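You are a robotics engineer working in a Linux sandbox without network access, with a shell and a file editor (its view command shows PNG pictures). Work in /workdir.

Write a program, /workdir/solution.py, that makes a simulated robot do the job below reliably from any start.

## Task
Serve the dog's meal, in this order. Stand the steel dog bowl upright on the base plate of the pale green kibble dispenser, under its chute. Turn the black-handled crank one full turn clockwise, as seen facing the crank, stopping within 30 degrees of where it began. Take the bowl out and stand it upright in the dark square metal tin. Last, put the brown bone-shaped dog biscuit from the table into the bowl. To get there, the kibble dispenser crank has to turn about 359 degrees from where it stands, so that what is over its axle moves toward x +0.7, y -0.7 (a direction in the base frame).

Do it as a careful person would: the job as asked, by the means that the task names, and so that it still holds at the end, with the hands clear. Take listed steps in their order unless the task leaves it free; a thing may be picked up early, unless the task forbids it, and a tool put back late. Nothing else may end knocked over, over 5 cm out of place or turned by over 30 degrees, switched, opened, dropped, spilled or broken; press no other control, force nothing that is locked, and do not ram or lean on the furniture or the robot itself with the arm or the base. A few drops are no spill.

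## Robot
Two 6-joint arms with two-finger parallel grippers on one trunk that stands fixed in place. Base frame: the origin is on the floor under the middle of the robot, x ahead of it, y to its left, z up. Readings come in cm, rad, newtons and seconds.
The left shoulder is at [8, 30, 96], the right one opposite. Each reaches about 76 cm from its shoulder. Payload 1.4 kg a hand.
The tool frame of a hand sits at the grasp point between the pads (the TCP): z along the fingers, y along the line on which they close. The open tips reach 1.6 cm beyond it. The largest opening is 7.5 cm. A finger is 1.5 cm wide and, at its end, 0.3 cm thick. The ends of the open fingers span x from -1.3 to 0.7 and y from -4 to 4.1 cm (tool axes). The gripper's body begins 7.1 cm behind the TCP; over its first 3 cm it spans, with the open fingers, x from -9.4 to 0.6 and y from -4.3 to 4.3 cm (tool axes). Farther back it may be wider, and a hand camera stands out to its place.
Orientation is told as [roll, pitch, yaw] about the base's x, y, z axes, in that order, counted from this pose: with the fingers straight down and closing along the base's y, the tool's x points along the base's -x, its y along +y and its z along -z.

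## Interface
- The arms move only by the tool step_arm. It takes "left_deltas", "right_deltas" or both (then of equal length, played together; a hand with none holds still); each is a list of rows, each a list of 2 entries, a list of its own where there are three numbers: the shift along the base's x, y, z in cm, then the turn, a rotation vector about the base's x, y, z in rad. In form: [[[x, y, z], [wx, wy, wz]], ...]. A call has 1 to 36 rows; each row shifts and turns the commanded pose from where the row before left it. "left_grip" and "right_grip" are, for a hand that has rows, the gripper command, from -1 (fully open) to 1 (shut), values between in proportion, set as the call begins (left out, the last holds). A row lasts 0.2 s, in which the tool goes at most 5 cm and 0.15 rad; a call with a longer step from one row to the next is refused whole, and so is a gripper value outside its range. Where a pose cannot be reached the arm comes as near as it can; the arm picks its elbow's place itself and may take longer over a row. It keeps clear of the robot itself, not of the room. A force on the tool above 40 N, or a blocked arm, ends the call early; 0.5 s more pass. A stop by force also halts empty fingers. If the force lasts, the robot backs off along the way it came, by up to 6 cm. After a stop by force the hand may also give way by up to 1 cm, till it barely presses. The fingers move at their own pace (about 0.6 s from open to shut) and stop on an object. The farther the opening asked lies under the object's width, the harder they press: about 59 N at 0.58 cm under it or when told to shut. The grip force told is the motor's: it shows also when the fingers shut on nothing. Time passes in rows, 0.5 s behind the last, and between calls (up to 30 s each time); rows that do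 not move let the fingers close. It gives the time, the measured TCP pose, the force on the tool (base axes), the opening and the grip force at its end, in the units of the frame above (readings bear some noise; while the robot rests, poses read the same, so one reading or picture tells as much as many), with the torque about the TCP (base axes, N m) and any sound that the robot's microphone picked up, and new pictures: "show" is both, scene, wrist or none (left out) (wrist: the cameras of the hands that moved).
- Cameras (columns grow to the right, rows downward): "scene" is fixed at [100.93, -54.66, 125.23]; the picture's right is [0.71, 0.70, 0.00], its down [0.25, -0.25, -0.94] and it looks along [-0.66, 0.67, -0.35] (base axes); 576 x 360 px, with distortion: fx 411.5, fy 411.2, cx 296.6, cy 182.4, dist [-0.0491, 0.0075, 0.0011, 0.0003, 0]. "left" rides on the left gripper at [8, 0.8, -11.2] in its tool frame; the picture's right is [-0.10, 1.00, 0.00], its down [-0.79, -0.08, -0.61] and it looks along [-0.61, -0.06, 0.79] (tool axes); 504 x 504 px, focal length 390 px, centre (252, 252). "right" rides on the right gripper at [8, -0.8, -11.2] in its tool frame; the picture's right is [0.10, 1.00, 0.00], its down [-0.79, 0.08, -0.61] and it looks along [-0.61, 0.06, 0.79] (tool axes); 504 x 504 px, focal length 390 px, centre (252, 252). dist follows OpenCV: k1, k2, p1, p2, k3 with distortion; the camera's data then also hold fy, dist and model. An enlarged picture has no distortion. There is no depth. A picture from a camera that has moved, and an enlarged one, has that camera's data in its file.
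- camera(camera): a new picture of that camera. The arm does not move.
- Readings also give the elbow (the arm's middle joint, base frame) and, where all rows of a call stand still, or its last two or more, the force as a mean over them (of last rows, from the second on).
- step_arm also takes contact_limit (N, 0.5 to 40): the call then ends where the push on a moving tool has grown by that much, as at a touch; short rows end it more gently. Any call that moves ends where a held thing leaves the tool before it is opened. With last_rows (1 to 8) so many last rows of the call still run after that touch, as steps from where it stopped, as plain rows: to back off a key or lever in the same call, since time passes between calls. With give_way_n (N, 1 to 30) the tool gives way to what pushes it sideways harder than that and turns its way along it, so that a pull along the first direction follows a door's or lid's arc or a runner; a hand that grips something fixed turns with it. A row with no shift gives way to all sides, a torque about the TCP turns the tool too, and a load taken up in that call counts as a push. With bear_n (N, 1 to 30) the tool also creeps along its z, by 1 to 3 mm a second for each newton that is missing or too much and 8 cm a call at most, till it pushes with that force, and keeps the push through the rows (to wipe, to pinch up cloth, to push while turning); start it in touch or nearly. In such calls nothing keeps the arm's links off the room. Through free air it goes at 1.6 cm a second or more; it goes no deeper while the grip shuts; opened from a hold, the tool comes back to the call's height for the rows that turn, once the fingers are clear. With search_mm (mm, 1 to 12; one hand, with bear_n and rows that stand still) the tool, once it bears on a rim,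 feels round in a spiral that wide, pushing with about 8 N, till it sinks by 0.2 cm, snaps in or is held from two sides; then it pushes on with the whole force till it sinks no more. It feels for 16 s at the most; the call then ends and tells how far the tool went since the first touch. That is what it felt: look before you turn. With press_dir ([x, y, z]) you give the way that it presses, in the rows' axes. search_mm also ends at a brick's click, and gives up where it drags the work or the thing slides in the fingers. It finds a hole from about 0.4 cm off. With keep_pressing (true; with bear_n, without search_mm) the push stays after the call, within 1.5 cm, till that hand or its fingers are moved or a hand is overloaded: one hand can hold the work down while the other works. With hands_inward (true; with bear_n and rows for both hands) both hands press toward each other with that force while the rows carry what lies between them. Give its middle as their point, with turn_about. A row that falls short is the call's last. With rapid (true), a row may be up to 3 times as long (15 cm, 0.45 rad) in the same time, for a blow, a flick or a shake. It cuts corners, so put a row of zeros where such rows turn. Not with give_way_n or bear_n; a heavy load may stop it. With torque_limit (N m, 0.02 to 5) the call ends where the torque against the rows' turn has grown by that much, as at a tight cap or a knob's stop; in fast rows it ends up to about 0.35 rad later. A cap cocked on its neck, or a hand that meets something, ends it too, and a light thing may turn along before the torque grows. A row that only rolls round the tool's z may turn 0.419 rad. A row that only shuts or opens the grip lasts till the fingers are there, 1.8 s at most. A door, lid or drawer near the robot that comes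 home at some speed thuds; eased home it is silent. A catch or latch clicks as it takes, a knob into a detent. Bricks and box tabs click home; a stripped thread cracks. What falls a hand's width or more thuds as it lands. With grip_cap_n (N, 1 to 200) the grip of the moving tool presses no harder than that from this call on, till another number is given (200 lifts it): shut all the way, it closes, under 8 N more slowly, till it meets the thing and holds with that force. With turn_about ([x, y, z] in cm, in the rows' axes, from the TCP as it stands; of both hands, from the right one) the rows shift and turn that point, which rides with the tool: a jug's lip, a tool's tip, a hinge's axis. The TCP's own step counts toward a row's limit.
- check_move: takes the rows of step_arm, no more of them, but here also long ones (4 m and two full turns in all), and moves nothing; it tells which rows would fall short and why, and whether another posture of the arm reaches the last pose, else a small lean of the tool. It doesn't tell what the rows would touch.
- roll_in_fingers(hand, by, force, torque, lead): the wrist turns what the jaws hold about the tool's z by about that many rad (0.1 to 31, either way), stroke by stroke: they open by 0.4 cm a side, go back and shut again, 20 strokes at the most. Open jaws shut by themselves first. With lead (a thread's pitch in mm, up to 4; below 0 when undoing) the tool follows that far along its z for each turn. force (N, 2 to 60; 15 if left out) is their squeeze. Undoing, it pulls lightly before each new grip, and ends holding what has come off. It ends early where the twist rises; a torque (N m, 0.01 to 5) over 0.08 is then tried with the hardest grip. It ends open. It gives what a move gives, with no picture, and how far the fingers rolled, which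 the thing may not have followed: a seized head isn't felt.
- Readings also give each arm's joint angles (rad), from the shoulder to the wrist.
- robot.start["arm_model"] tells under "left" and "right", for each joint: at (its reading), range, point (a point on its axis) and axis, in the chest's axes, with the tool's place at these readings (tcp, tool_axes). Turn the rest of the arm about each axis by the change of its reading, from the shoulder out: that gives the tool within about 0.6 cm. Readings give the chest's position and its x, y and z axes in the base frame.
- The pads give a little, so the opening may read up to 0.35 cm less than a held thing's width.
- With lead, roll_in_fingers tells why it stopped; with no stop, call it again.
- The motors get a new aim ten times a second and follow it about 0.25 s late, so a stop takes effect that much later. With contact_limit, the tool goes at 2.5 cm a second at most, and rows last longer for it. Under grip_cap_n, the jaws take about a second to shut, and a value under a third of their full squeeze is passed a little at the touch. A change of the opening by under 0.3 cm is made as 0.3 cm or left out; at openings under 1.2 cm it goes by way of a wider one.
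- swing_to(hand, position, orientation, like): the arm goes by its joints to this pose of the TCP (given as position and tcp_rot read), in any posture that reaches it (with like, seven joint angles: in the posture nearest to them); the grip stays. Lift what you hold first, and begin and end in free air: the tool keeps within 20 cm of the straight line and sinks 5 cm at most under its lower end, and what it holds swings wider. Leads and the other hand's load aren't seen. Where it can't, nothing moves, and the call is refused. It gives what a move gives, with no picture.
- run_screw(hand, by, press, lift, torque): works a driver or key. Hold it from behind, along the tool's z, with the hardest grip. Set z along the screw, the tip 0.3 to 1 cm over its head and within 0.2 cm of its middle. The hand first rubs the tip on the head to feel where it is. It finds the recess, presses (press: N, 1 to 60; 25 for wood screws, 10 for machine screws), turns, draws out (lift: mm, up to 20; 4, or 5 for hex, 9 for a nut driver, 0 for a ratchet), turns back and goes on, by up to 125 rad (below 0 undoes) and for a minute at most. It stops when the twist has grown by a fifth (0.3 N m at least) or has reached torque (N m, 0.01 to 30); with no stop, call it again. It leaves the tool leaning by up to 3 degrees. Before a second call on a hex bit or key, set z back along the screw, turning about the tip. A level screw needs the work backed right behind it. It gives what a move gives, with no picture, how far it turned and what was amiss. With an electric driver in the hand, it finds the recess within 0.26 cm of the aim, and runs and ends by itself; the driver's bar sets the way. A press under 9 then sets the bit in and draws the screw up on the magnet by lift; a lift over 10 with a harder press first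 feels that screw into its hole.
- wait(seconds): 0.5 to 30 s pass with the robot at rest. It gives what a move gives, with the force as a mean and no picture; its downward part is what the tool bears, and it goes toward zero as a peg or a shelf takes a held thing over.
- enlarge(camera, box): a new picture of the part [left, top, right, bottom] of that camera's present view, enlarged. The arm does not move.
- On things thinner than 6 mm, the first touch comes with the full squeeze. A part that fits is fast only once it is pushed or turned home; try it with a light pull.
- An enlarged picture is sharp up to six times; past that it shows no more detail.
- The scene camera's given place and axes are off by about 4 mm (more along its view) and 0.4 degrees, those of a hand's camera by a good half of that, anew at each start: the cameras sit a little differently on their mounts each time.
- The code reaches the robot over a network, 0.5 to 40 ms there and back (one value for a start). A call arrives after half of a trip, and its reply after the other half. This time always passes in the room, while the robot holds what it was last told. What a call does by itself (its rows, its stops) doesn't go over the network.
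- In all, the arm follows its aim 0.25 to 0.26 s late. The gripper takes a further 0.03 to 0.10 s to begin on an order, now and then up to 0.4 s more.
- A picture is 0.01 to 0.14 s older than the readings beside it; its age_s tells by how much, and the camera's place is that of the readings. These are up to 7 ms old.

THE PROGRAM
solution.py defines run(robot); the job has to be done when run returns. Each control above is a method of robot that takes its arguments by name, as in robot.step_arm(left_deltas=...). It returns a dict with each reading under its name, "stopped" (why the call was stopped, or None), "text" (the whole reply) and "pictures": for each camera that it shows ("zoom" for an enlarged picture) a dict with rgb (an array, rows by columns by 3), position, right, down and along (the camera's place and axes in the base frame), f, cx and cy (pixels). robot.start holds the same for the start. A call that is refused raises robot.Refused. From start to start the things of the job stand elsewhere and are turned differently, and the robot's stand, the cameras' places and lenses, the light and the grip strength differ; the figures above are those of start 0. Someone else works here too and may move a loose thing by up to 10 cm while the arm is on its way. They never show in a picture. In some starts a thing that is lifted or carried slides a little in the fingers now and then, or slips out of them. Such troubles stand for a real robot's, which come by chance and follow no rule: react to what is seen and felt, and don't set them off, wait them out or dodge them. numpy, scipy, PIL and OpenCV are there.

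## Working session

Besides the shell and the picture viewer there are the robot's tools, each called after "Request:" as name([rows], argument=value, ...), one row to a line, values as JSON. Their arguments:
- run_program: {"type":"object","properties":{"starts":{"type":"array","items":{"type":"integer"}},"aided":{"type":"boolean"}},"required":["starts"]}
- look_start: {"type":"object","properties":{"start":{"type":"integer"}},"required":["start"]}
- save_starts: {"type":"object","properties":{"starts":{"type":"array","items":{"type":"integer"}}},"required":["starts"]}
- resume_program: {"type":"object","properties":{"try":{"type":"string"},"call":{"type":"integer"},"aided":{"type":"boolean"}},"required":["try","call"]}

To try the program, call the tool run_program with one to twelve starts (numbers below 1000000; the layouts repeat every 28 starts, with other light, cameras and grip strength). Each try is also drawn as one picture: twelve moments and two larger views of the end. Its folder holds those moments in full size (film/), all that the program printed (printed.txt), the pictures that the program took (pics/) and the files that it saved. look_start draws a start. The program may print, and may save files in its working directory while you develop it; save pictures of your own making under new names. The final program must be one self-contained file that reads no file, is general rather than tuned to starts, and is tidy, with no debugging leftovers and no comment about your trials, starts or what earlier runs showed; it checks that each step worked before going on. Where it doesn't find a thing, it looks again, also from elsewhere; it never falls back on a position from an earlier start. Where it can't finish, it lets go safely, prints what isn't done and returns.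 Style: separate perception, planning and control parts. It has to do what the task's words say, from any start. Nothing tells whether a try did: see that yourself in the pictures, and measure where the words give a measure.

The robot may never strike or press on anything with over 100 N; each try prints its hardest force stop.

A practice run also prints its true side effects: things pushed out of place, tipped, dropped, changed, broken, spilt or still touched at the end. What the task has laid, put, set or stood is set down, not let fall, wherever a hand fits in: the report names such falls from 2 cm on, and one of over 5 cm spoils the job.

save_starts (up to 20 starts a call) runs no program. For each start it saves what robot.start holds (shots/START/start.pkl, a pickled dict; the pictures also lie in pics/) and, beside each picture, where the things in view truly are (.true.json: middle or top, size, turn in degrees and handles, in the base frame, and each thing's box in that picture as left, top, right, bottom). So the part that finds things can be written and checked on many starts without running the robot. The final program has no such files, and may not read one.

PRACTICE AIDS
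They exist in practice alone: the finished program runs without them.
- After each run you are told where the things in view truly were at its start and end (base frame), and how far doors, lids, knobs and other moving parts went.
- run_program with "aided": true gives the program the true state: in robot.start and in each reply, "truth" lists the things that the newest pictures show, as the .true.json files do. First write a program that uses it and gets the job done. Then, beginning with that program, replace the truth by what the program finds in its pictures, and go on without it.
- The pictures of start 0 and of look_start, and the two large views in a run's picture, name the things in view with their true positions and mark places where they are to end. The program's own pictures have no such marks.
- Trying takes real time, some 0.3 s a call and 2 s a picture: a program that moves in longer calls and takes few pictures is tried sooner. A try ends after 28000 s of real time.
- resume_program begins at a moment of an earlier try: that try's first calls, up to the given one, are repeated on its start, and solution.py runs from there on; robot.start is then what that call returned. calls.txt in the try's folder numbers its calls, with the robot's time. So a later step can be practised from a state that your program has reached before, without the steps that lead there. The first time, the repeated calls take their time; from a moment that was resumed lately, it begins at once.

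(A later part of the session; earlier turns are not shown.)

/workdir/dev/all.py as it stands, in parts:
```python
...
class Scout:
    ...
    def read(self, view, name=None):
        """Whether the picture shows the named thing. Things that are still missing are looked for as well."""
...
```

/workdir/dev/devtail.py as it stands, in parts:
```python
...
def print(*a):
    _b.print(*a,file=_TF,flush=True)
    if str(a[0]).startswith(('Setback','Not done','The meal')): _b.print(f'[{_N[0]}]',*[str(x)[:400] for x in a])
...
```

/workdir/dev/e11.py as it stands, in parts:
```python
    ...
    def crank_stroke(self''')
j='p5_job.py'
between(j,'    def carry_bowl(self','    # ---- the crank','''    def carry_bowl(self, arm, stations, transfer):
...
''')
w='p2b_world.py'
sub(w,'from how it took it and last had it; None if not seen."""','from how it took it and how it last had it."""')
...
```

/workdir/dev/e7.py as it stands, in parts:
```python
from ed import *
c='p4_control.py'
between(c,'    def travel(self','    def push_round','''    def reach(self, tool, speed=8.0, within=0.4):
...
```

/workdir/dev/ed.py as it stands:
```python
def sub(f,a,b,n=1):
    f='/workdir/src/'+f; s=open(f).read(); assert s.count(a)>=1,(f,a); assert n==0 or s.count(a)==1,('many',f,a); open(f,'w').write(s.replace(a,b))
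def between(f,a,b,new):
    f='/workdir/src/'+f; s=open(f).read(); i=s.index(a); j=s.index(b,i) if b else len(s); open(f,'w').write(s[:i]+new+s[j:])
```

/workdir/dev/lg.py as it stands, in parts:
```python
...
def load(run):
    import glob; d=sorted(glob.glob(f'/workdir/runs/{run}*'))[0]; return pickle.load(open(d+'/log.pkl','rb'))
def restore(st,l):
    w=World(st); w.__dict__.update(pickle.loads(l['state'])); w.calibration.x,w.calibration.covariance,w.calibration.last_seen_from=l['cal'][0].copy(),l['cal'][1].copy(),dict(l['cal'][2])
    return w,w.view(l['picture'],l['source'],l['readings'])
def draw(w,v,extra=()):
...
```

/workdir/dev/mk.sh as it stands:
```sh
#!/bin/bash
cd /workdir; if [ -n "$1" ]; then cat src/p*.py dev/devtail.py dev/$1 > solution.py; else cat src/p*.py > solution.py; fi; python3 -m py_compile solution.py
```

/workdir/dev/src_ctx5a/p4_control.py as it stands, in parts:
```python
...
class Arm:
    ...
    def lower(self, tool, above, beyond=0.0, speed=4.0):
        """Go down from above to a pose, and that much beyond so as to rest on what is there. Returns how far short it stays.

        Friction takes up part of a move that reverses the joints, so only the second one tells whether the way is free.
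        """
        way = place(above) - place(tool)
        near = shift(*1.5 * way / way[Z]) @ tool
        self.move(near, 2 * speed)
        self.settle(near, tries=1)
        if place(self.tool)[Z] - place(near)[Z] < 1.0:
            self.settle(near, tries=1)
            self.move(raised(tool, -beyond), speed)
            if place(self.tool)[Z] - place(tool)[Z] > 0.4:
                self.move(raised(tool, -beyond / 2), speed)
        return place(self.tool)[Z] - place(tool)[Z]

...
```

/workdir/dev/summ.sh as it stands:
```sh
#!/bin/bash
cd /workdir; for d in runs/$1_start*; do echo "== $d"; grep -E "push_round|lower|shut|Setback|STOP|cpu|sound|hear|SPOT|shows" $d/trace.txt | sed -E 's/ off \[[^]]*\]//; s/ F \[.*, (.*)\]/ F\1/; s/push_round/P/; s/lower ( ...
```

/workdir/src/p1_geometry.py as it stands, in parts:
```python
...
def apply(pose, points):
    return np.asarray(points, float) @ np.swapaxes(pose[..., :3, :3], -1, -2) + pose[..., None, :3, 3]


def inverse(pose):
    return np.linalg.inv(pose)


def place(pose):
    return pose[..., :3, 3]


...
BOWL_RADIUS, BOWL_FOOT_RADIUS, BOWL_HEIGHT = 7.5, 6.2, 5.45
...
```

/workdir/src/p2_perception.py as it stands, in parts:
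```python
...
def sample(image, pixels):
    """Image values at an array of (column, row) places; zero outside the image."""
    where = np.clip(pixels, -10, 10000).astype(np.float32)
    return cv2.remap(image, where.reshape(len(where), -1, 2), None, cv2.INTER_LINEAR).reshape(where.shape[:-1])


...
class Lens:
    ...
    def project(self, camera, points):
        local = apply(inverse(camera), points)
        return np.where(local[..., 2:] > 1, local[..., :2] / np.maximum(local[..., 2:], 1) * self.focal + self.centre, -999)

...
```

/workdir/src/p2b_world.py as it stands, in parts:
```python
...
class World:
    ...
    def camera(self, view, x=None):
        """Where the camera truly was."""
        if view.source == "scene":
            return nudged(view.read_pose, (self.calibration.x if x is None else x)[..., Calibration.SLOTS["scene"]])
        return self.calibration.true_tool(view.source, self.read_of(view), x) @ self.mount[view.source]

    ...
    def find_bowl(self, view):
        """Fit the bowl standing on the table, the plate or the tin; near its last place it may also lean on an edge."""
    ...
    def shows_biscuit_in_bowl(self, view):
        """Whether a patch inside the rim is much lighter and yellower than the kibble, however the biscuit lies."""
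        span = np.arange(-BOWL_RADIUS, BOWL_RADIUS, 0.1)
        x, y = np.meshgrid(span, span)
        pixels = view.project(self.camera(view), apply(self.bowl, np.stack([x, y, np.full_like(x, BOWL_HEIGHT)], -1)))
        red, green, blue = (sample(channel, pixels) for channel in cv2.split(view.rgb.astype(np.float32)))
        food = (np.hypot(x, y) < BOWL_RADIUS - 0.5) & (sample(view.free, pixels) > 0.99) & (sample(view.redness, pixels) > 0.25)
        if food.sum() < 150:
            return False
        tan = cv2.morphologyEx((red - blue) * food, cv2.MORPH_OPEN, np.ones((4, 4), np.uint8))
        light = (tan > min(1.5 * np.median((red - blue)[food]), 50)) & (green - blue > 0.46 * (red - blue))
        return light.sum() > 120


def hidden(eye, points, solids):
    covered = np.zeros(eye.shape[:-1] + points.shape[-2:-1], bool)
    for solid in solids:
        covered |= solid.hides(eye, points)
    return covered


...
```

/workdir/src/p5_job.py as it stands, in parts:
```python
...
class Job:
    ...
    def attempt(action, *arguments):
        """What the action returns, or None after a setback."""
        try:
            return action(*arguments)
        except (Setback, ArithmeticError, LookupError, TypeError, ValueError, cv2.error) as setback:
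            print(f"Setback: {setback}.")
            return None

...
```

Request:
run_program(starts=[49,39,42,77,48,100,70,34,66,60,11], aided=true)

```text
start 49: the program ran to its end; ended at 364 s after 244 calls; force stops 0; side effects: none; picture: runs/033_start49/film.png
truly, at the start (base frame, cm): dog food bowl middle [41.2, 12.0, 77.8], turned -122.0 degrees; kibble dispenser stand top [68.6, 2.1, 76.2], turned -45.0 degrees; kibble dispenser crank middle [68.9, -2.3, 98.1], turned to 1.2 degrees (shut 0.0, open 360.0); brownie tray top [60.5, 33.8, 75.4], turned -44.0 degrees; dog biscuit middle [23.7, 21.1, 75.5], turned -108.0 degrees; brownie tray middle [60.5, 33.8, 77.0], turned -44.0 degrees; kibble dispenser middle [70.7, 4.2, 98.5], turned -45.0 degrees
truly, at the end (base frame, cm): dog food bowl middle [61.2, 33.5, 78.2], turned -159.0 degrees; kibble dispenser stand top [68.6, 2.1, 76.2], turned -45.0 degrees; brownie tray top [60.5, 33.8, 75.4], turned -44.0 degrees; dog biscuit middle [60.4, 31.1, 76.9], turned 31.0 degrees; brownie tray middle [60.5, 33.8, 77.0], turned -44.0 degrees
truly, parts that move: kibble dispenser crank turns from 0 (shut) to 360 (open) degrees: 1.2 at the start, 1.2 to 364.2 on the way, 364.2 at the end
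[244] The meal is served.

start 39: the program ran to its end; ended at 400 s after 256 calls; force stops 0; side effects: none; picture: runs/033_start39/film.png
truly, at the start (base frame, cm): dog food bowl middle [41.6, 2.0, 77.8], turned 144.0 degrees; kibble dispenser stand top [68.6, -4.9, 76.2], turned -45.0 degrees; kibble dispenser crank middle [68.9, -9.3, 98.1], turned to 1.2 degrees (shut 0.0, open 360.0); brownie tray top [57.0, 19.5, 75.4], turned 51.0 degrees; dog biscuit middle [22.1, 9.2, 75.5], turned -99.0 degrees; brownie tray middle [57.0, 19.5, 77.0], turned 51.0 degrees
truly, at the end (base frame, cm): dog food bowl middle [57.3, 19.9, 78.2], turned -165.0 degrees; kibble dispenser stand top [68.6, -4.9, 76.2], turned -45.0 degrees; kibble dispenser crank middle [69.0, -9.3, 98.4], turned to 356.2 degrees (shut 0.0, open 360.0); brownie tray top [57.0, 19.5, 75.4], turned 51.0 degrees; dog biscuit middle [54.4, 20.2, 77.0], turned -5.0 degrees; brownie tray middle [57.0, 19.5, 77.0], turned 51.0 degrees
truly, parts that move: kibble dispenser crank turns from 0 (shut) to 360 (open) degrees: 1.2 at the start, 1.2 to 356.2 on the way, 356.2 at the end
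[222] Setback: the biscuit is not in the fingers.
[256] The meal is served.

start 42: the program ran to its end; ended at 311 s after 221 calls; force stops 0; side effects: none; picture: runs/033_start42/film.png
truly, at the start (base frame, cm): dog food bowl middle [28.6, 12.3, 77.8], turned 8.0 degrees; kibble dispenser stand top [45.0, -12.0, 76.2], turned -90.0 degrees; kibble dispenser crank middle [42.2, -15.3, 98.1], turned to 1.2 degrees (shut 0.0, open 360.0); brownie tray top [51.4, 13.6, 75.4], turned 77.0 degrees; dog biscuit middle [28.4, 34.9, 75.5], turned 172.0 degrees; kibble dispenser middle [48.0, -12.0, 98.5], turned -90.0 degrees; brownie tray middle [51.4, 13.6, 77.0], turned 77.0 degrees; apple middle [80.0, -28.7, 79.0], turned -179.0 degrees
truly, at the end (base frame, cm): dog food bowl middle [51.7, 13.6, 78.2], turned 86.0 degrees; kibble dispenser stand top [45.0, -12.0, 76.2], turned -90.0 degrees; brownie tray top [51.4, 13.6, 75.4], turned 77.0 degrees; dog biscuit middle [51.5, 12.6, 77.1], turned -96.0 degrees; kibble dispenser middle [48.0, -12.0, 98.5], turned -90.0 degrees; brownie tray middle [51.4, 13.6, 77.0], turned 77.0 degrees
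truly, parts that move: kibble dispenser crank turns from 0 (shut) to 360 (open) degrees: 1.2 at the start, 1.2 to 351.2 on the way, 351.2 at the end
[221] The meal is served.

start 77: the program ran to its end; ended at 312 s after 227 calls; force stops 0; side effects: none; picture: runs/033_start77/film.png
truly, at the start (base frame, cm): dog food bowl middle [41.2, 12.0, 77.8], turned -122.0 degrees; kibble dispenser stand top [68.6, 2.1, 76.2], turned -45.0 degrees; kibble dispenser crank middle [68.9, -2.3, 98.1], turned to 1.2 degrees (shut 0.0, open 360.0); brownie tray top [60.5, 33.8, 75.4], turned -44.0 degrees; dog biscuit middle [23.7, 21.1, 75.5], turned -108.0 degrees; brownie tray middle [60.5, 33.8, 77.0], turned -44.0 degrees; kibble dispenser middle [70.7, 4.2, 98.5], turned -45.0 degrees
truly, at the end (base frame, cm): dog food bowl middle [61.3, 33.9, 78.2], turned -142.0 degrees; kibble dispenser stand top [68.6, 2.1, 76.2], turned -45.0 degrees; kibble dispenser crank middle [68.9, -2.2, 97.7], turned to 368.6 degrees (shut 0.0, open 360.0); brownie tray top [60.5, 33.8, 75.4], turned -44.0 degrees; dog biscuit middle [64.0, 34.7, 77.0], turned 9.0 degrees; brownie tray middle [60.5, 33.8, 77.0], turned -44.0 degrees
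truly, parts that move: kibble dispenser crank turns from 0 (shut) to 360 (open) degrees: 1.2 at the start, 1.2 to 368.6 on the way, 368.6 at the end
[227] The meal is served.

start 48: the program ran to its end; ended at 326 s after 229 calls; force stops 0; side effects: none; picture: runs/033_start48/film.png
truly, at the start (base frame, cm): dog food bowl middle [34.3, 0.6, 77.8], turned 111.0 degrees; kibble dispenser stand top [50.0, -27.0, 76.2], turned -90.0 degrees; kibble dispenser crank middle [47.2, -30.3, 98.1], turned to 1.2 degrees (shut 0.0, open 360.0); brownie tray top [65.4, -0.3, 75.4], turned 173.0 degrees; dog biscuit middle [31.7, 14.0, 75.5], turned 27.0 degrees; kibble dispenser middle [53.0, -27.0, 98.5], turned -90.0 degrees; brownie tray middle [65.4, -0.3, 77.0], turned 173.0 degrees
truly, at the end (base frame, cm): dog food bowl middle [66.1, 0.0, 78.2], turned 124.0 degrees; kibble dispenser stand top [50.0, -27.0, 76.2], turned -90.0 degrees; kibble dispenser crank middle [47.1, -30.3, 98.3], turned to 358.7 degrees (shut 0.0, open 360.0); brownie tray top [65.4, -0.3, 75.4], turned 173.0 degrees; dog biscuit middle [67.1, -2.0, 76.8], turned -8.0 degrees; kibble dispenser middle [53.0, -27.0, 98.5], turned -90.0 degrees
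truly, parts that move: kibble dispenser crank turns from 0 (shut) to 360 (open) degrees: 1.2 at the start, 1.2 to 358.7 on the way, 358.7 at the end
[229] The meal is served.

start 100: the program ran to its end; ended at 300 s after 218 calls; force stops 0; side effects: none; picture: runs/033_start100/film.png
truly, at the start (base frame, cm): dog food bowl middle [33.2, -3.2, 77.8], turned 130.0 degrees; kibble dispenser stand top [50.0, -27.0, 76.2], turned -90.0 degrees; kibble dispenser crank middle [47.2, -30.3, 98.1], turned to 1.2 degrees (shut 0.0, open 360.0); brownie tray top [65.5, -1.2, 75.4], turned -80.0 degrees; dog biscuit middle [35.7, 20.8, 75.5], turned -112.0 degrees; kibble dispenser middle [53.0, -27.0, 98.5], turned -90.0 degrees; brownie tray middle [65.5, -1.2, 77.0], turned -80.0 degrees
truly, at the end (base frame, cm): dog food bowl middle [66.1, -1.2, 78.2], turned 165.0 degrees; kibble dispenser stand top [50.0, -27.0, 76.2], turned -90.0 degrees; kibble dispenser crank middle [47.2, -30.3, 98.4], turned to 356.3 degrees (shut 0.0, open 360.0); brownie tray top [65.5, -1.2, 75.4], turned -80.0 degrees; dog biscuit middle [67.0, -1.0, 77.1], turned -145.0 degrees; kibble dispenser middle [53.0, -27.0, 98.5], turned -90.0 degrees
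truly, parts that move: kibble dispenser crank turns from 0 (shut) to 360 (open) degrees: 1.2 at the start, 1.1 to 356.3 on the way, 356.3 at the end
[218] The meal is served.

start 70: the program ran to its end; ended at 334 s after 235 calls; force stops 0; side effects: none; picture: runs/033_start70/film.png
truly, at the start (base frame, cm): dog food bowl middle [28.6, 12.3, 77.8], turned 8.0 degrees; kibble dispenser stand top [45.0, -12.0, 76.2], turned -90.0 degrees; kibble dispenser crank middle [42.2, -15.3, 98.1], turned to 1.2 degrees (shut 0.0, open 360.0); brownie tray top [51.4, 13.6, 75.4], turned 77.0 degrees; dog biscuit middle [28.4, 34.9, 75.5], turned 172.0 degrees; kibble dispenser middle [48.0, -12.0, 98.5], turned -90.0 degrees; brownie tray middle [51.4, 13.6, 77.0], turned 77.0 degrees; apple middle [80.0, -28.7, 79.0], turned -179.0 degrees
truly, at the end (base frame, cm): dog food bowl middle [52.0, 14.0, 78.2], turned 87.0 degrees; kibble dispenser stand top [45.0, -12.0, 76.2], turned -90.0 degrees; kibble dispenser crank middle [42.2, -15.3, 98.2], turned to 359.2 degrees (shut 0.0, open 360.0); brownie tray top [51.4, 13.6, 75.4], turned 77.0 degrees; dog biscuit middle [50.2, 11.7, 77.2], turned -95.0 degrees; kibble dispenser middle [48.0, -12.0, 98.5], turned -90.0 degrees; brownie tray middle [51.4, 13.6, 77.0], turned 77.0 degrees
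truly, parts that move: kibble dispenser crank turns from 0 (shut) to 360 (open) degrees: 1.2 at the start, 1.2 to 359.2 on the way, 359.2 at the end
[235] The meal is served.

start 34: the program ran to its end; ended at 362 s after 227 calls; force stops 0; side effects: none; picture: runs/033_start34/film.png
truly, at the start (base frame, cm): dog food bowl middle [41.1, 12.0, 77.8], turned -132.0 degrees; kibble dispenser stand top [61.5, 2.1, 76.2], turned -45.0 degrees; kibble dispenser crank middle [61.9, -2.3, 98.1], turned to 1.2 degrees (shut 0.0, open 360.0); brownie tray top [51.1, 30.5, 75.4], turned 49.0 degrees; dog biscuit middle [21.1, 16.8, 75.5], turned -74.0 degrees; brownie tray middle [51.1, 30.5, 77.0], turned 49.0 degrees; kibble dispenser middle [63.6, 4.2, 98.5], turned -45.0 degrees
truly, at the end (base frame, cm): dog food bowl middle [51.6, 30.4, 78.2], turned -161.0 degrees; kibble dispenser stand top [61.5, 2.1, 76.2], turned -45.0 degrees; kibble dispenser crank middle [61.9, -2.3, 98.4], turned to 356.3 degrees (shut 0.0, open 360.0); brownie tray top [51.1, 30.5, 75.4], turned 49.0 degrees; dog biscuit middle [51.8, 28.3, 76.3], turned 18.0 degrees; brownie tray middle [51.1, 30.5, 77.0], turned 49.0 degrees
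truly, parts that move: kibble dispenser crank turns from 0 (shut) to 360 (open) degrees: 1.2 at the start, 1.2 to 356.3 on the way, 356.3 at the end
[227] The meal is served.

start 66: the program ran to its end; ended at 319 s after 224 calls; force stops 0; side effects: none; picture: runs/033_start66/film.png
truly, at the start (base frame, cm): dog food bowl middle [40.0, 3.3, 77.8], turned -161.0 degrees; kibble dispenser crank middle [68.9, -9.3, 98.1], turned to 1.2 degrees (shut 0.0, open 360.0); brownie tray top [60.8, 21.5, 75.4], turned 130.0 degrees; dog biscuit middle [27.6, 12.5, 75.5], turned 132.0 degrees; brownie tray middle [60.8, 21.5, 77.0], turned 130.0 degrees
truly, at the end (base frame, cm): dog food bowl middle [60.8, 21.6, 78.2], turned -170.0 degrees; kibble dispenser stand top [68.6, -4.9, 76.2], turned -45.0 degrees; kibble dispenser crank middle [68.9, -9.3, 98.1], turned to 361.1 degrees (shut 0.0, open 360.0); brownie tray top [60.8, 21.5, 75.4], turned 129.0 degrees; dog biscuit middle [61.2, 21.0, 78.6], turned -153.0 degrees; brownie tray middle [60.8, 21.5, 77.0], turned 129.0 degrees
truly, parts that move: kibble dispenser crank turns from 0 (shut) to 360 (open) degrees: 1.2 at the start, 1.2 to 361.1 on the way, 361.1 at the end
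[224] The meal is served.

start 60: the program ran to its end; ended at 344 s after 245 calls; force stops 0; side effects: none; picture: runs/033_start60/film.png
truly, at the start (base frame, cm): dog food bowl middle [30.9, 15.5, 77.8], turned -59.0 degrees; kibble dispenser stand top [45.0, -12.0, 76.2], turned -90.0 degrees; kibble dispenser crank middle [42.2, -15.3, 98.1], turned to 1.2 degrees (shut 0.0, open 360.0); brownie tray top [53.0, 14.0, 75.4], turned 90.0 degrees; dog biscuit middle [22.2, 32.1, 75.5], turned -39.0 degrees; kibble dispenser middle [48.0, -12.0, 98.5], turned -90.0 degrees; brownie tray middle [53.0, 14.0, 77.0], turned 90.0 degrees; apple middle [80.0, -28.7, 79.0], turned -179.0 degrees
truly, at the end (base frame, cm): dog food bowl middle [53.9, 14.3, 78.2], turned -17.0 degrees; kibble dispenser stand top [45.0, -12.0, 76.2], turned -90.0 degrees; kibble dispenser crank middle [42.2, -15.3, 98.6], turned to 352.9 degrees (shut 0.0, open 360.0); brownie tray top [53.0, 14.0, 75.4], turned 90.0 degrees; dog biscuit middle [56.4, 12.7, 76.8], turned 68.0 degrees; kibble dispenser middle [48.0, -12.0, 98.5], turned -90.0 degrees; brownie tray middle [53.0, 14.0, 77.0], turned 90.0 degrees
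truly, parts that move: kibble dispenser crank turns from 0 (shut) to 360 (open) degrees: 1.2 at the start, 1.2 to 352.9 on the way, 352.9 at the end
[149] Setback: the right arm was stopped: stopped in row 1 (right hand): the held thing left the tool; the commanded pose is now the measured one.
[245] The meal is served.

start 11: the program ran to its end; ended at 521 s after 346 calls; force stops 0; side effects: none; picture: runs/033_start11/film.png
truly, at the start (base frame, cm): dog food bowl middle [41.6, 2.0, 77.8], turned 144.0 degrees; kibble dispenser stand top [68.6, -4.9, 76.2], turned -45.0 degrees; kibble dispenser crank middle [68.9, -9.3, 98.1], turned to 1.2 degrees (shut 0.0, open 360.0); brownie tray top [57.0, 19.5, 75.4], turned 51.0 degrees; dog biscuit middle [22.1, 9.2, 75.5], turned -99.0 degrees; brownie tray middle [57.0, 19.5, 77.0], turned 51.0 degrees
truly, at the end (base frame, cm): dog food bowl middle [57.1, 19.8, 78.2], turned -166.0 degrees; kibble dispenser stand top [68.6, -4.9, 76.2], turned -45.0 degrees; kibble dispenser crank middle [69.0, -9.3, 98.2], turned to 359.7 degrees (shut 0.0, open 360.0); brownie tray top [57.0, 19.5, 75.4], turned 51.0 degrees; dog biscuit middle [57.1, 16.6, 77.0], turned 21.0 degrees; brownie tray middle [57.0, 19.5, 77.0], turned 51.0 degrees
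truly, parts that move: kibble dispenser crank turns from 0 (shut) to 360 (open) degrees: 1.2 at the start, 1.2 to 359.7 on the way, 359.7 at the end
[212] Setback: the bowl came down on something.
[338] Setback: the biscuit is nowhere to be seen.
[346] The meal is served.
```

```bash
cd /workdir/dev; ./summ.sh 033 | cut -c1-420; sed -n '/P 1\|push_round 1[789]/,$p' ../runs/033_start11/trace.txt | cut -c1-150 | grep -v "find_dispenser\|find_crank" | head -90
```

```text
== runs/033_start100
Lr -0.03 F1.1;shut -> 0.26;Lr -0.15 F1.3;P -1 -> 184: 186;P 183 -> 364: 362;Lr -0.01 F3.7;shut -> 0.67;Lr 0.35 F-0.3;Lr 0.30 F2.0;shut -> 2.52;Lr -0.02 F3.7;in True;cpu 50;

== runs/033_start11
Lr -0.00 F3.1;shut -> 0.59;Lr 0.05 F0.6;P 3 -> 184: 182;P 177 -> 364: 361;Lr -0.54 F1.3;shut -> 0.53;Lr 2.65 F-1.3;Lr 0.09 F0.9;Setback: the bowl came down on something.;Lr 0.12 F2.0;shut -> 0.34;Lr 0.20 F1.2;Ll -0.11 F2.2;shut -> 5.52;Ll 0.05 F3.4;in False;in False;Setback: the biscuit is nowhere to be seen.;in True;cpu 108;
[186]N0.3/1 [202]N0.3/2 
== runs/033_start34
Ll -0.10 F3.0;shut -> 0.32;Ll 0.46 F1.6;P -3 -> 182: 180;P 169 -> 362: 361;Ll -0.14 F0.7;shut -> 0.45;Ll -0.17 F1.8;Ll -0.13 F3.4;shut -> 5.5;Ll 0.06 F1.3;in True;cpu 87;
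[35]-0.6/3 
== runs/033_start39
Lr 0.11 F2.3;shut -> 0.59;Lr 0.18 F1.1;P -2 -> 184: 180;P 175 -> 364: 363;Lr 0.09 F2.8;shut -> 0.4;Lr 0.33 F-0.7;Ll 0.00 F2.9;shut -> 0.0;Setback: the biscuit is not in the fingers.;Ll -0.01 F5.6;shut -> 2.56;Ll 0.35 F3.5;in True;cpu 90;
[159]0.8/1 [162]0.7/1 [164]0.8/0 [166]0.6/1 [169]0.7/2 [173]0.8/2 [176]1.3/2 
== runs/033_start42
Ll 0.37 F0.9;shut -> 0.53;Ll 0.14 F1.7;P 2 -> 176: 178;P 176 -> 355: 358;Lr -0.01 F2.0;shut -> 0.56;Lr -0.15 F2.5;Ll -0.06 F2.4;shut -> 2.52;Ll 0.49 F4.9;in True;cpu 64;
[55]N0.1/1 
== runs/033_start48
Lr 0.28 F-1.3;shut -> 0.25;Lr -0.20 F3.0;P 1 -> 182: 183;P 180 -> 362: 363;Lr -0.05 F2.9;shut -> 0.68;Lr 0.27 F3.0;Lr 0.02 F3.4;shut -> 2.54;Lr 0.57 F1.9;in True;cpu 61;
[41]0.9/1 [44]1.0/1 [46]0.9/1 [48]0.9/1 [50]0.9/1 [52]0.7/1 [161]N-0.0/2 [164]N-0.0/1 
== runs/033_start49
Ll 0.36 F2.8;shut -> 0.3;Ll 0.17 F-1.6;P 6 -> 185: 184;P 179 -> 365: 367;Ll -0.49 F2.3;shut -> 0.37;Ll -0.01 F2.6;Ll 0.02 F7.4;shut -> 2.55;Ll 0.29 F3.0;in True;cpu 69;
[177]N-0.3/1 
== runs/033_start60
Ll -0.03 F4.0;shut -> 0.53;Ll 0.27 F2.5;P 2 -> 184: 187;P 182 -> 353: 355;Lr 0.22 F2.9;shut -> 0.5; [145] STOP stopped in row 1 (right hand): the held thing left the tool; the commanded pose is now the measur;Setback: the right arm was stopped: stopped in row 1 (right hand): the held thing left the tool; the commanded;Lr 0.37 F3.1;shut -> 0.72;Lr 0.62 F3.9;Ll -0.18 F2.1;shut -> 2.54;Ll 0.28 F2.8;in True;cpu 63;
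[31]1.1/2 [35]1.1/0 [38]1.0/1 [41]1.1/0 [44]1.1/1 [176]N-0.1/4 
== runs/033_start66
Lr -0.09 F2.3;shut -> 0.36;Lr 0.08 F-0.9;P 0 -> 184: 181;P 174 -> 364: 363;Ll -0.32 F3.4;shut -> 0.82;Ll -0.15 F2.4;Ll -0.12 F2.5;shut -> 2.52;Ll 0.32 F3.0;in True;cpu 52;

== runs/033_start70
Ll 0.10 F2.3;shut -> 0.38;Ll 0.07 F1.6;P 3 -> 176: 181;P 176 -> 355: 353;P 350 -> 366: 363;Lr -0.07 F2.8;shut -> 0.59;Lr -0.01 F-1.7;Ll -0.05 F3.4;shut -> 2.55;Ll 0.31 F2.3;in True;cpu 60;
[37]0.9/4 [41]0.2/8 
== runs/033_start77
Ll 0.04 F3.2;shut -> 0.3;Ll 0.53 F1.2;P 5 -> 185: 185;P 180 -> 365: 370;Ll 0.19 F1.0;shut -> 0.73;Ll 0.13 F-0.2;Ll 0.00 F7.3;shut -> 2.54;Ll 0.46 F3.7;in True;cpu 50;
[168]N0.2/2 [174]N-0.1/4 
[116] push_round 177 -> 364: 361
[124] plan_bowl right risk 0.8 lean 51 brg 155 sw 20
  [126] right find_tin [57.  19.9 75. ] 51 err [ 0.   0.4 -0. ] -0
  [128] right find_bowl [68.4 -4.3 76.2] -0 err [ 0.4  0.3 -0. ] -0
[128] plan_bowl right risk 0.9 lean 51 brg 140 sw 35
  [134] right confirm_bowl [68.2 -4.3 76.2] -0 err [0.2 0.3 0. ] 0
[137] lower right short -0.54 off [-0.48 -0.16 -0.54] F [-4.5, -1.6, 1.3]
[141] shut -> 0.53
  [143] held  w 0.53 slide 0.2 rot [-1. -1.  0.] tilt 3 true 2 [67.7, -4.2, 79.2] err [ 0.5 -0.  -0.1]
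  [147] held  w 0.53 slide 0.1 rot [-2.  0.  0.] tilt 3 true 2 [66.3, -3.9, 82.9] err [ 0.4 -0.3  0.4]
  [151] held  w 0.53 slide 0.1 rot [-2. -1. -0.] tilt 2 true 2 [64.2, -3.3, 82.2] err [ 0.6 -0.   0.1]
  [155] held  w 0.53 slide 0.3 rot [ 2. -2.  1.] tilt 2 true 1 [62.5, -1.3, 84.6] err [ 0.5 -0.1  0.2]
  [158] held  w 0.53 slide 0.5 rot [ 2. -1.  0.] tilt 1 true 3 [59.4, 2.9, 84.4] err [0.6 0.2 0. ]
  [161] held  w 0.45 slide 0.4 rot [-2.  2. -1.] tilt 6 true 5 [57.5, 5.9, 85.9] err [0.6 0.2 0.2]
  [165] held  w 0.45 slide 0.4 rot [-3. -0. -1.] tilt 2 true 1 [55.0, 9.0, 85.0] err [ 0.3  0.6 -0.1]
  [169] held  w 0.45 slide 0.2 rot [-4.  1. -0.] tilt 2 true 2 [56.0, 12.3, 86.5] err [0.3 0.2 0.2]
  [172] held  w 0.45 slide 0.3 rot [-3.  1. -1.] tilt 1 true 2 [56.7, 16.4, 84.9] err [0.2 0.4 0.2]
  [174] held  w 0.45 slide 0.4 rot [-3.  0. -1.] tilt 1 true 2 [57.3, 19.3, 84.1] err [0.4 0.8 0.3]
     [175] lag [-0.57 -0.48 -2.69] w 0.45
[178] lower right short 2.65 off [0.03 0.17 2.65] F [-7.3, -7.6, -1.3]
  [180] held  w 0.45 slide 0.4 rot [-3.  0. -1.] tilt 1 true 0 [56.8, 19.2, 83.1] err [0.6 0.5 0.3]
  [183] held  w 0.45 slide 0.3 rot [-3.  1. -0.] tilt 1 true 1 [56.0, 15.9, 83.6] err [0.6 0.1 0.5]
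  [186] held NOT SEEN w 0.45 slide 0.3 rot [-3.  1. -0.] tilt 1 true 1 [55.4, 12.8, 84.6] err [0.6 0.1 0.3]
  [188] held  w 0.45 slide 0.3 rot [-3.  0. -1.] tilt 0 true 1 [55.0, 9.6, 85.6] err [0.7 0.2 0.1]
  [190] held  w 0.45 slide 0.5 rot [-2. -0. -1.] tilt 1 true 1 [56.9, 6.2, 85.2] err [ 0.6  0.1 -0.1]
  [193] held  w 0.45 slide 0.4 rot [-2.  0. -1.] tilt 1 true 1 [59.2, 2.9, 85.1] err [ 0.7  0.  -0. ]
  [195] held  w 0.45 slide 0.3 rot [-4. -0. -1.] tilt 1 true 1 [61.5, -0.3, 85.3] err [ 0.6 -0.  -0.1]
  [199] held  w 0.45 slide 0.3 rot [-3.  0. -1.] tilt 1 true 2 [63.7, -3.8, 83.4] err [ 0.6 -0.3 -0.1]
  [202] held NOT SEEN w 0.45 slide 0.3 rot [-3.  0. -1.] tilt 1 true 2 [66.4, -4.3, 82.9] err [ 0.4 -0.  -0. ]
  [204] held  w 0.36 slide 0.4 rot [-5.  3. -1.] tilt 4 true 3 [68.5, -4.0, 81.7] err [0.4 0.1 0.2]
[208] lower right short 0.09 off [0.43 0.18 0.09] F [2.6, 1.6, 0.9]
Setback: the bowl came down on something.
[212] plan_bowl right risk 0.9 lean 51 brg 155 sw 20
  [216] right find_tin [57.  19.9 75. ] 51 err [ 0.   0.4 -0. ] 0
  [218] right find_bowl [68.8 -3.9 76.2] 1 err [ 0.5  0.3 -0. ] 0
[218] plan_bowl right risk 0.9 lean 51 brg 140 sw 35
  [224] right confirm_bowl [68.8 -3.8 76.2] 1 err [ 0.5  0.4 -0. ] 0
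[229] lower right short 0.12 off [-0.12  0.08  0.12] F [-3.4, -1.3, 2.0]
[231] shut -> 0.34
  [233] held  w 0.34 slide 0.2 rot [-0. -2.  0.] tilt 3 true 1 [68.1, -3.9, 79.1] err [ 0.5 -0.  -0. ]
  [237] held  w 0.34 slide -0.1 rot [-3. -0.  0.] tilt 4 true 2 [66.7, -3.3, 83.3] err [ 0.5 -0.4  0.2]
  [241] held  w 0.34 slide 0.1 rot [-2. -1.  0.] tilt 2 true 3 [64.4, -3.0, 82.0] err [ 0.7 -0.1  0.1]
  [244] held  w 0.34 slide 0.2 rot [ 1. -2.  1.] tilt 2 true 1 [62.6, -0.9, 84.4] err [ 0.4 -0.1  0.2]
  [247] held  w 0.34 slide 0.3 rot [-0. -2.  0.] tilt 2 true 3 [60.1, 3.1, 85.0] err [0.5 0.4 0. ]
  [251] held  w 0.34 slide 0.2 rot [-1.  1. -0.] tilt 4 true 2 [57.9, 6.0, 85.7] err [ 0.6 -0.1  0.4]
  [255] held  w 0.34 slide 0.3 rot [ 0. -2.  0.] tilt 4 true 3 [55.0, 9.2, 84.5] err [ 0.4  0.4 -0.1]
  [259] held  w 0.34 slide -0.0 rot [-3. -1.  0.] tilt 4 true 3 [56.1, 12.4, 86.7] err [0.4 0.1 0.1]
  [262] held  w 0.34 slide 0.0 rot [-2. -1.  0.] tilt 1 true 3 [56.6, 16.4, 84.9] err [0.3 0.2 0.4]
  [265] held  w 0.34 slide 0.2 rot [-1. -2.  0.] tilt 1 true 2 [57.4, 19.7, 84.2] err [0.3 0.6 0.2]
[271] lower right short 0.20 off [0.16 0.25 0.2 ] F [-7.2, -6.4, 1.2]
  [279] right find_tin [57.3 19.7 75. ] 51 err [ 0.3  0.2 -0. ] 0
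  [279] right find_bowl [57.5 19.8 75.4] 0 err [0.2 0.  0. ] 0
[279] plan_biscuit left turn 0.0 risk 1.6 leans 20 20
  [286] left find_biscuit [21.9  9.4 75. ] 78 err [-0.2  0.2  0. ] -3
[286] plan_biscuit left turn 1.6 risk 2.9 leans 15 10
  [288] left find_biscuit [21.8  9.4 75. ] 84 err [-0.3  0.2  0. ] 3
[291] lower left short -0.11 off [-0.2   0.2  -0.11] F [-0.5, -0.1, 2.2]
[293] shut -> 5.52
  [297] left confirm_bowl [57.5 19.8 75.4] 0 err [0.2 0.  0. ] -0
[301] lower left short 0.05 off [ 0.25 -0.14  0.05] F [-2.5, -0.5, 3.4]
     [304] lag [-1.11  0.34 -2.49] w 6.47
[307] shows_biscuit_in_bowl False
  [311] left find_bowl [57.3 19.8 75.4] -0 err [ 0.2 -0.   0. ] 0
[311] shows_biscuit_in_bowl False
  [312] scene find_biscuit -
  [314] left find_biscuit -
  [316] left find_biscuit -
  [318] left find_biscuit -
  [320] left find_biscuit -
  [322] left find_biscuit -
  [325] left find_biscuit -
  [328] right find_biscuit -
  [330] right find_biscuit -
  [332] right find_biscuit -
  [334] right find_biscuit -
  [336] right find_biscuit -
  [338] right find_biscuit -
Setback: the biscuit is nowhere to be seen.
  [341] left find_bowl [57.1 19.7 75.4] -0 err [ 0.  -0.1 -0. ] 0
[341] shows_biscuit_in_bowl True
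  [343] left find_tin -
  [345] left find_tin [56.8 19.4 75. ] 51 err [-0.2 -0.1 -0. ] -0
  [345] left find_bowl [57.1 19.8 75.4] 0 err [-0.  0.  0.] 0
The meal is served.
cpu 108
```

```bash
cd /workdir/dev; sed -n 172,179p ../runs/033_start11/calls.txt | cut -c1-260; python3 lg.py 033_start11 307,311,341 1.0 3
```

```text
172 230.9 s camera
173 233.0 s step_arm
174 233.1 s camera
175 234.2 s step_arm
176 236.0 s step_arm
177 237.9 s step_arm
178 238.9 s step_arm
179 240.7 s step_arm
```

View /workdir/dev/a.png

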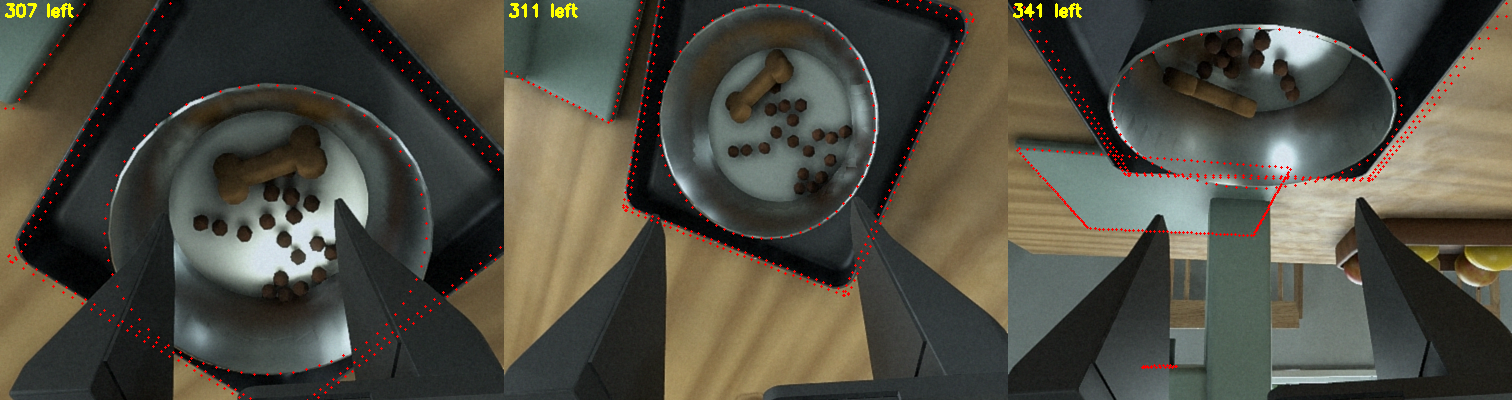

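```bash
cd /workdir/dev; cat > t37.py <<'E'
# crops of the bowl's opening for all logged hand views after kibble is in, with truth
from lg import *; from lib import truth; import glob
out=[]
for d in sorted(glob.glob('../runs/0[23][0-9]_start*')):
    try: L,st=pickle.load(open(d+'/log.pkl','rb'))
    except Exception: continue
    tr=open(d+'/trace.txt').read()
    for k,l in enumerate(L):
        T=l['truth']
        if l['source']=='scene' or 'dog food bowl' not in T or 'dog biscuit' not in T or T.get('kibble dispenser crank',{}).get('now',0)<300 and np.hypot(*(np.array(T['dog food bowl']['centre'])-T['brownie tray']['centre'])[:2])>4: continue
        if l['readings'][l['source']+'_width']<2.7 or 5<l['readings'][l['source']+'_width']<6: continue
        shown=f"[{l['n']}] shows_b" in tr; found=f"[{l['n']}] {l['source']} find_bowl [" in tr
        if not(shown or found): continue
        w,v=restore(st,l)
        if w.bowl is None: continue
        if found and not w.find_bowl(v): continue
        b=np.array(T['dog food bowl']['centre']); c=np.array(T['dog biscuit']['centre']); pos=np.hypot(*(b-c)[:2])<6.5
        if 'brownie tray' not in T or np.hypot(*(b-T['brownie tray']['centre'])[:2])>4: continue
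        span = np.arange(-BOWL_RADIUS, BOWL_RADIUS, 0.1); x, y = np.meshgrid(span, span)
        px = v.project(w.camera(v), apply(w.bowl, np.stack([x, y, np.full_like(x, BOWL_HEIGHT)], -1)))
        rgb=np.dstack([sample(ch, px) for ch in cv2.split(v.rgb.astype(np.float32))])
        out.append(dict(name=f"{d[8:].replace('_start','.')}:{l['n']}",pos=pos,shown=shown,rgb=rgb,free=sample(v.free,px),red=sample(v.redness,px),eye=place(inverse(w.bowl)@w.camera(v)),old=w.shows_biscuit_in_bowl(v)))
pickle.dump(out,open('inb.pkl','wb'))
for p in (0,1): print(p,sum(o['pos']==p for o in out),[o['name'] for o in out if o['pos']==p and o['old']!=p])
E
timeout 570 python3 t37.py
```

```text
0 55 []
1 106 ['033.11:307', '033.11:311']
```

```bash
cd /workdir/dev; cat > t38.py <<'E'
import pickle,numpy as np,cv2
O=pickle.load(open('inb.pkl','rb'))
span = np.arange(-7.5, 7.5, 0.1); x, y = np.meshgrid(span, span)
def feats(o):
    red,green,blue=cv2.split(o['rgb'])
    food=(np.hypot(x,y)<7)&(o['free']>.99)&(o['red']>.25)
    tan=cv2.morphologyEx((red-blue)*food,cv2.MORPH_OPEN,np.ones((4,4),np.uint8))
    yellow=green-blue>0.46*(red-blue)
    old=((tan>min(1.5*np.median((red-blue)[food]),50))&yellow).sum()
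    kib=food&~yellow
    ref=np.median((red-blue)[kib]) if kib.sum()>30 else 30
    new=((tan>min(1.5*ref,50))&yellow).sum()
    q=((tan>min(1.6*np.percentile((red-blue)[food],25),50))&yellow).sum()
    return old,new,q,round(ref),food.sum(),kib.sum()
F=np.array([feats(o) for o in O]); P=np.array([o['pos'] for o in O])
for j in range(3): print(j,'neg top',np.sort(F[~P,j])[-8:],'pos low',np.sort(F[P,j])[:8])
for i in np.flatnonzero(P)[np.argsort(F[P,1])[:5]]: print(O[i]['name'],F[i])
for i in np.flatnonzero(~P)[np.argsort(-F[~P,1])[:5]]: print('neg',O[i]['name'],F[i])
E
python3 t38.py
```

```text
0 neg top [ 6  7  7  8 11 12 24 29] pos low [ 77 113 134 149 162 169 180 214]
1 neg top [ 3  3  4  4  4  6  7 11] pos low [159 171 194 198 205 243 280 288]
2 neg top [ 30  32  34  37  44  45  82 102] pos low [161 182 193 203 221 253 266 297]
030.100:209 [134 159 161  23 439 258]
020.20:216 [149 171 193  28 857 569]
030.48:212 [180 194 203  25 762 500]
030.72:209 [169 198 182  23 349  91]
021.50:218 [162 205 221  21 599 256]
neg 021.54:191 [  11   11   21   25 1298 1187]
neg 025.34:179 [  24    7   82   34 1529  888]
neg 033.77:195 [   6    6   11   31 1167  983]
neg 021.39:192 [   4    4   34   27 1087  887]
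neg 030.11:199 [  4   4  14  25 767 605]
```

```bash
cd /workdir/dev; cat > e12.py <<'E'
from ed import *
between('p2b_world.py','''        if food.sum() < 150:''','''def hidden(''','''        tan, yellow = red - blue, green - blue > 0.46 * (red - blue)
        kibble = np.median(tan[food & ~yellow]) if (food & ~yellow).sum() > 30 else 30
        patches = cv2.morphologyEx(tan * food, cv2.MORPH_OPEN, np.ones((4, 4), np.uint8))
        return (yellow & (patches > min(1.5 * kibble, 50))).sum() > 80


''')
sub('p4_control.py','place(near)[Z] < 1.0:','place(near)[Z] < 1.25:')
sub('p5_job.py','except (Setback, ArithmeticError, LookupError,','except (Setback, ArithmeticError, AttributeError, LookupError,')
E
python3 e12.py; cat last.py; python3 last.py 033
```

```text
# the last two hand pictures of each start of a run
import sys,glob,numpy as np
from mont import mont
from PIL import Image
ims=[];ns=[]
for d in sorted(glob.glob(f'/workdir/runs/{sys.argv[1]}*')):
    f=sorted(glob.glob(d+'/pics/*.png'))[-1]; ims.append(np.array(Image.open(f).convert('RGB'))[:380]); ns.append(d.split('start')[-1]+' '+f.split('/')[-1][:-4])
mont(ims,4,'/workdir/dev/a.png',ns,0.7)
```

View /workdir/dev/a.png

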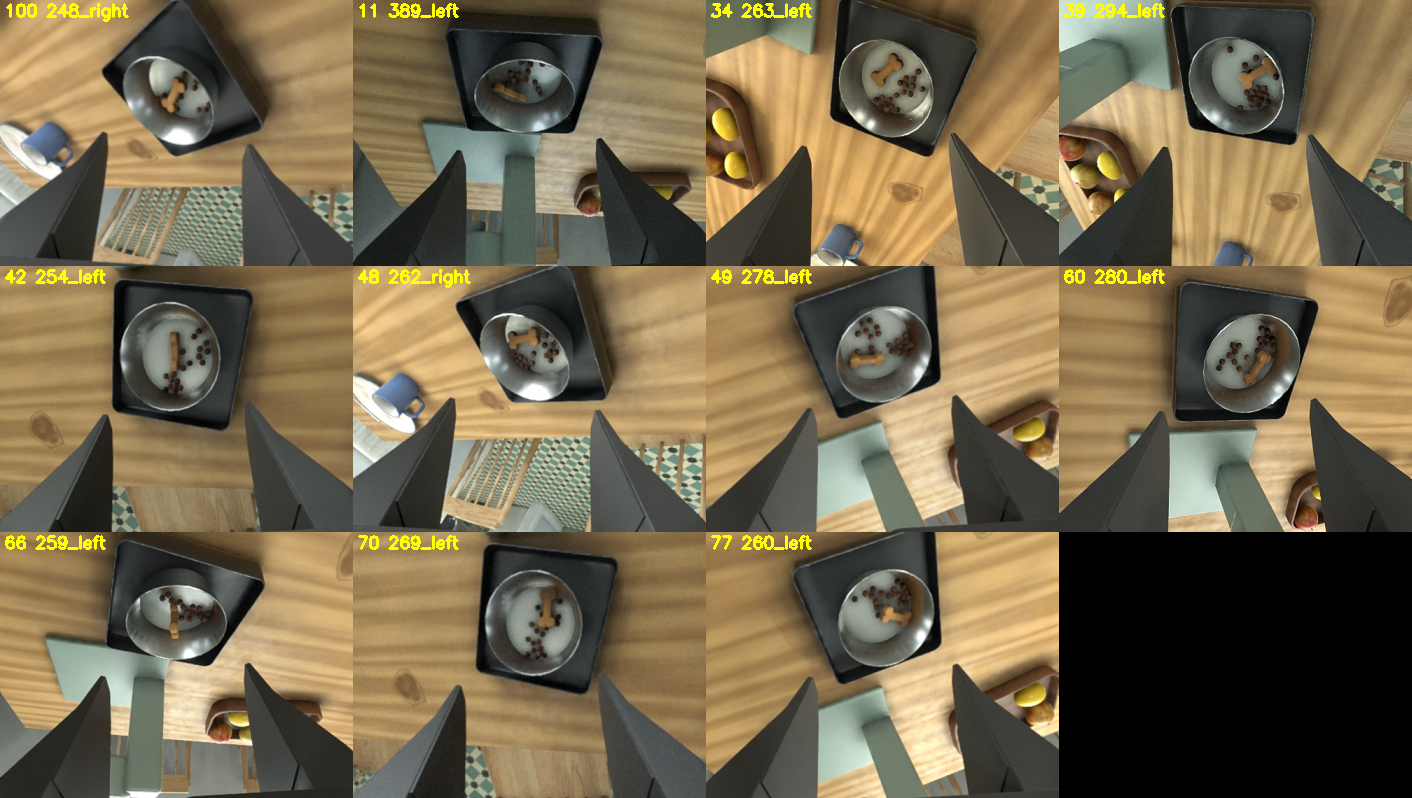

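```bash
cd /workdir/dev; ./mk.sh; cat > lint.py <<'E'
import ast,re,collections
s=open('/workdir/solution.py').read(); t=ast.parse(s)
words=collections.Counter(re.findall(r'[A-Za-z_][A-Za-z_0-9]*',re.sub(r'""".*?"""','',s,flags=re.S)))
names=set()
for n in ast.walk(t):
    if isinstance(n,(ast.FunctionDef,ast.ClassDef)): names.add(n.name)
    if isinstance(n,ast.Name) and isinstance(n.ctx,ast.Store): names.add(n.id)
    if isinstance(n,ast.Attribute) and isinstance(n.ctx,ast.Store): names.add(n.attr)
    if isinstance(n,ast.alias): names.add(n.asname or n.name)
print('once:',[n for n in names if words[n]<2])
for f in ast.walk(t):
    if isinstance(f,ast.FunctionDef):
        st={n.id for n in ast.walk(f) if isinstance(n,ast.Name) and isinstance(n.ctx,ast.Store)}|{a.arg for a in f.args.args}; ld={n.id for n in ast.walk(f) if isinstance(n,ast.Name) and isinstance(n.ctx,ast.Load)}
        u=st-ld-{'_','self'}
        if u: print('unused in',f.name,u)
print('long:',[i+1 for i,l in enumerate(s.split('\n')) if len(l)>130], len(s.split('\n')))
E
python3 lint.py
```

```text
once: []
unused in search_rim {'score'}
unused in tin_contour {'eye'}
long: [] 1822
```

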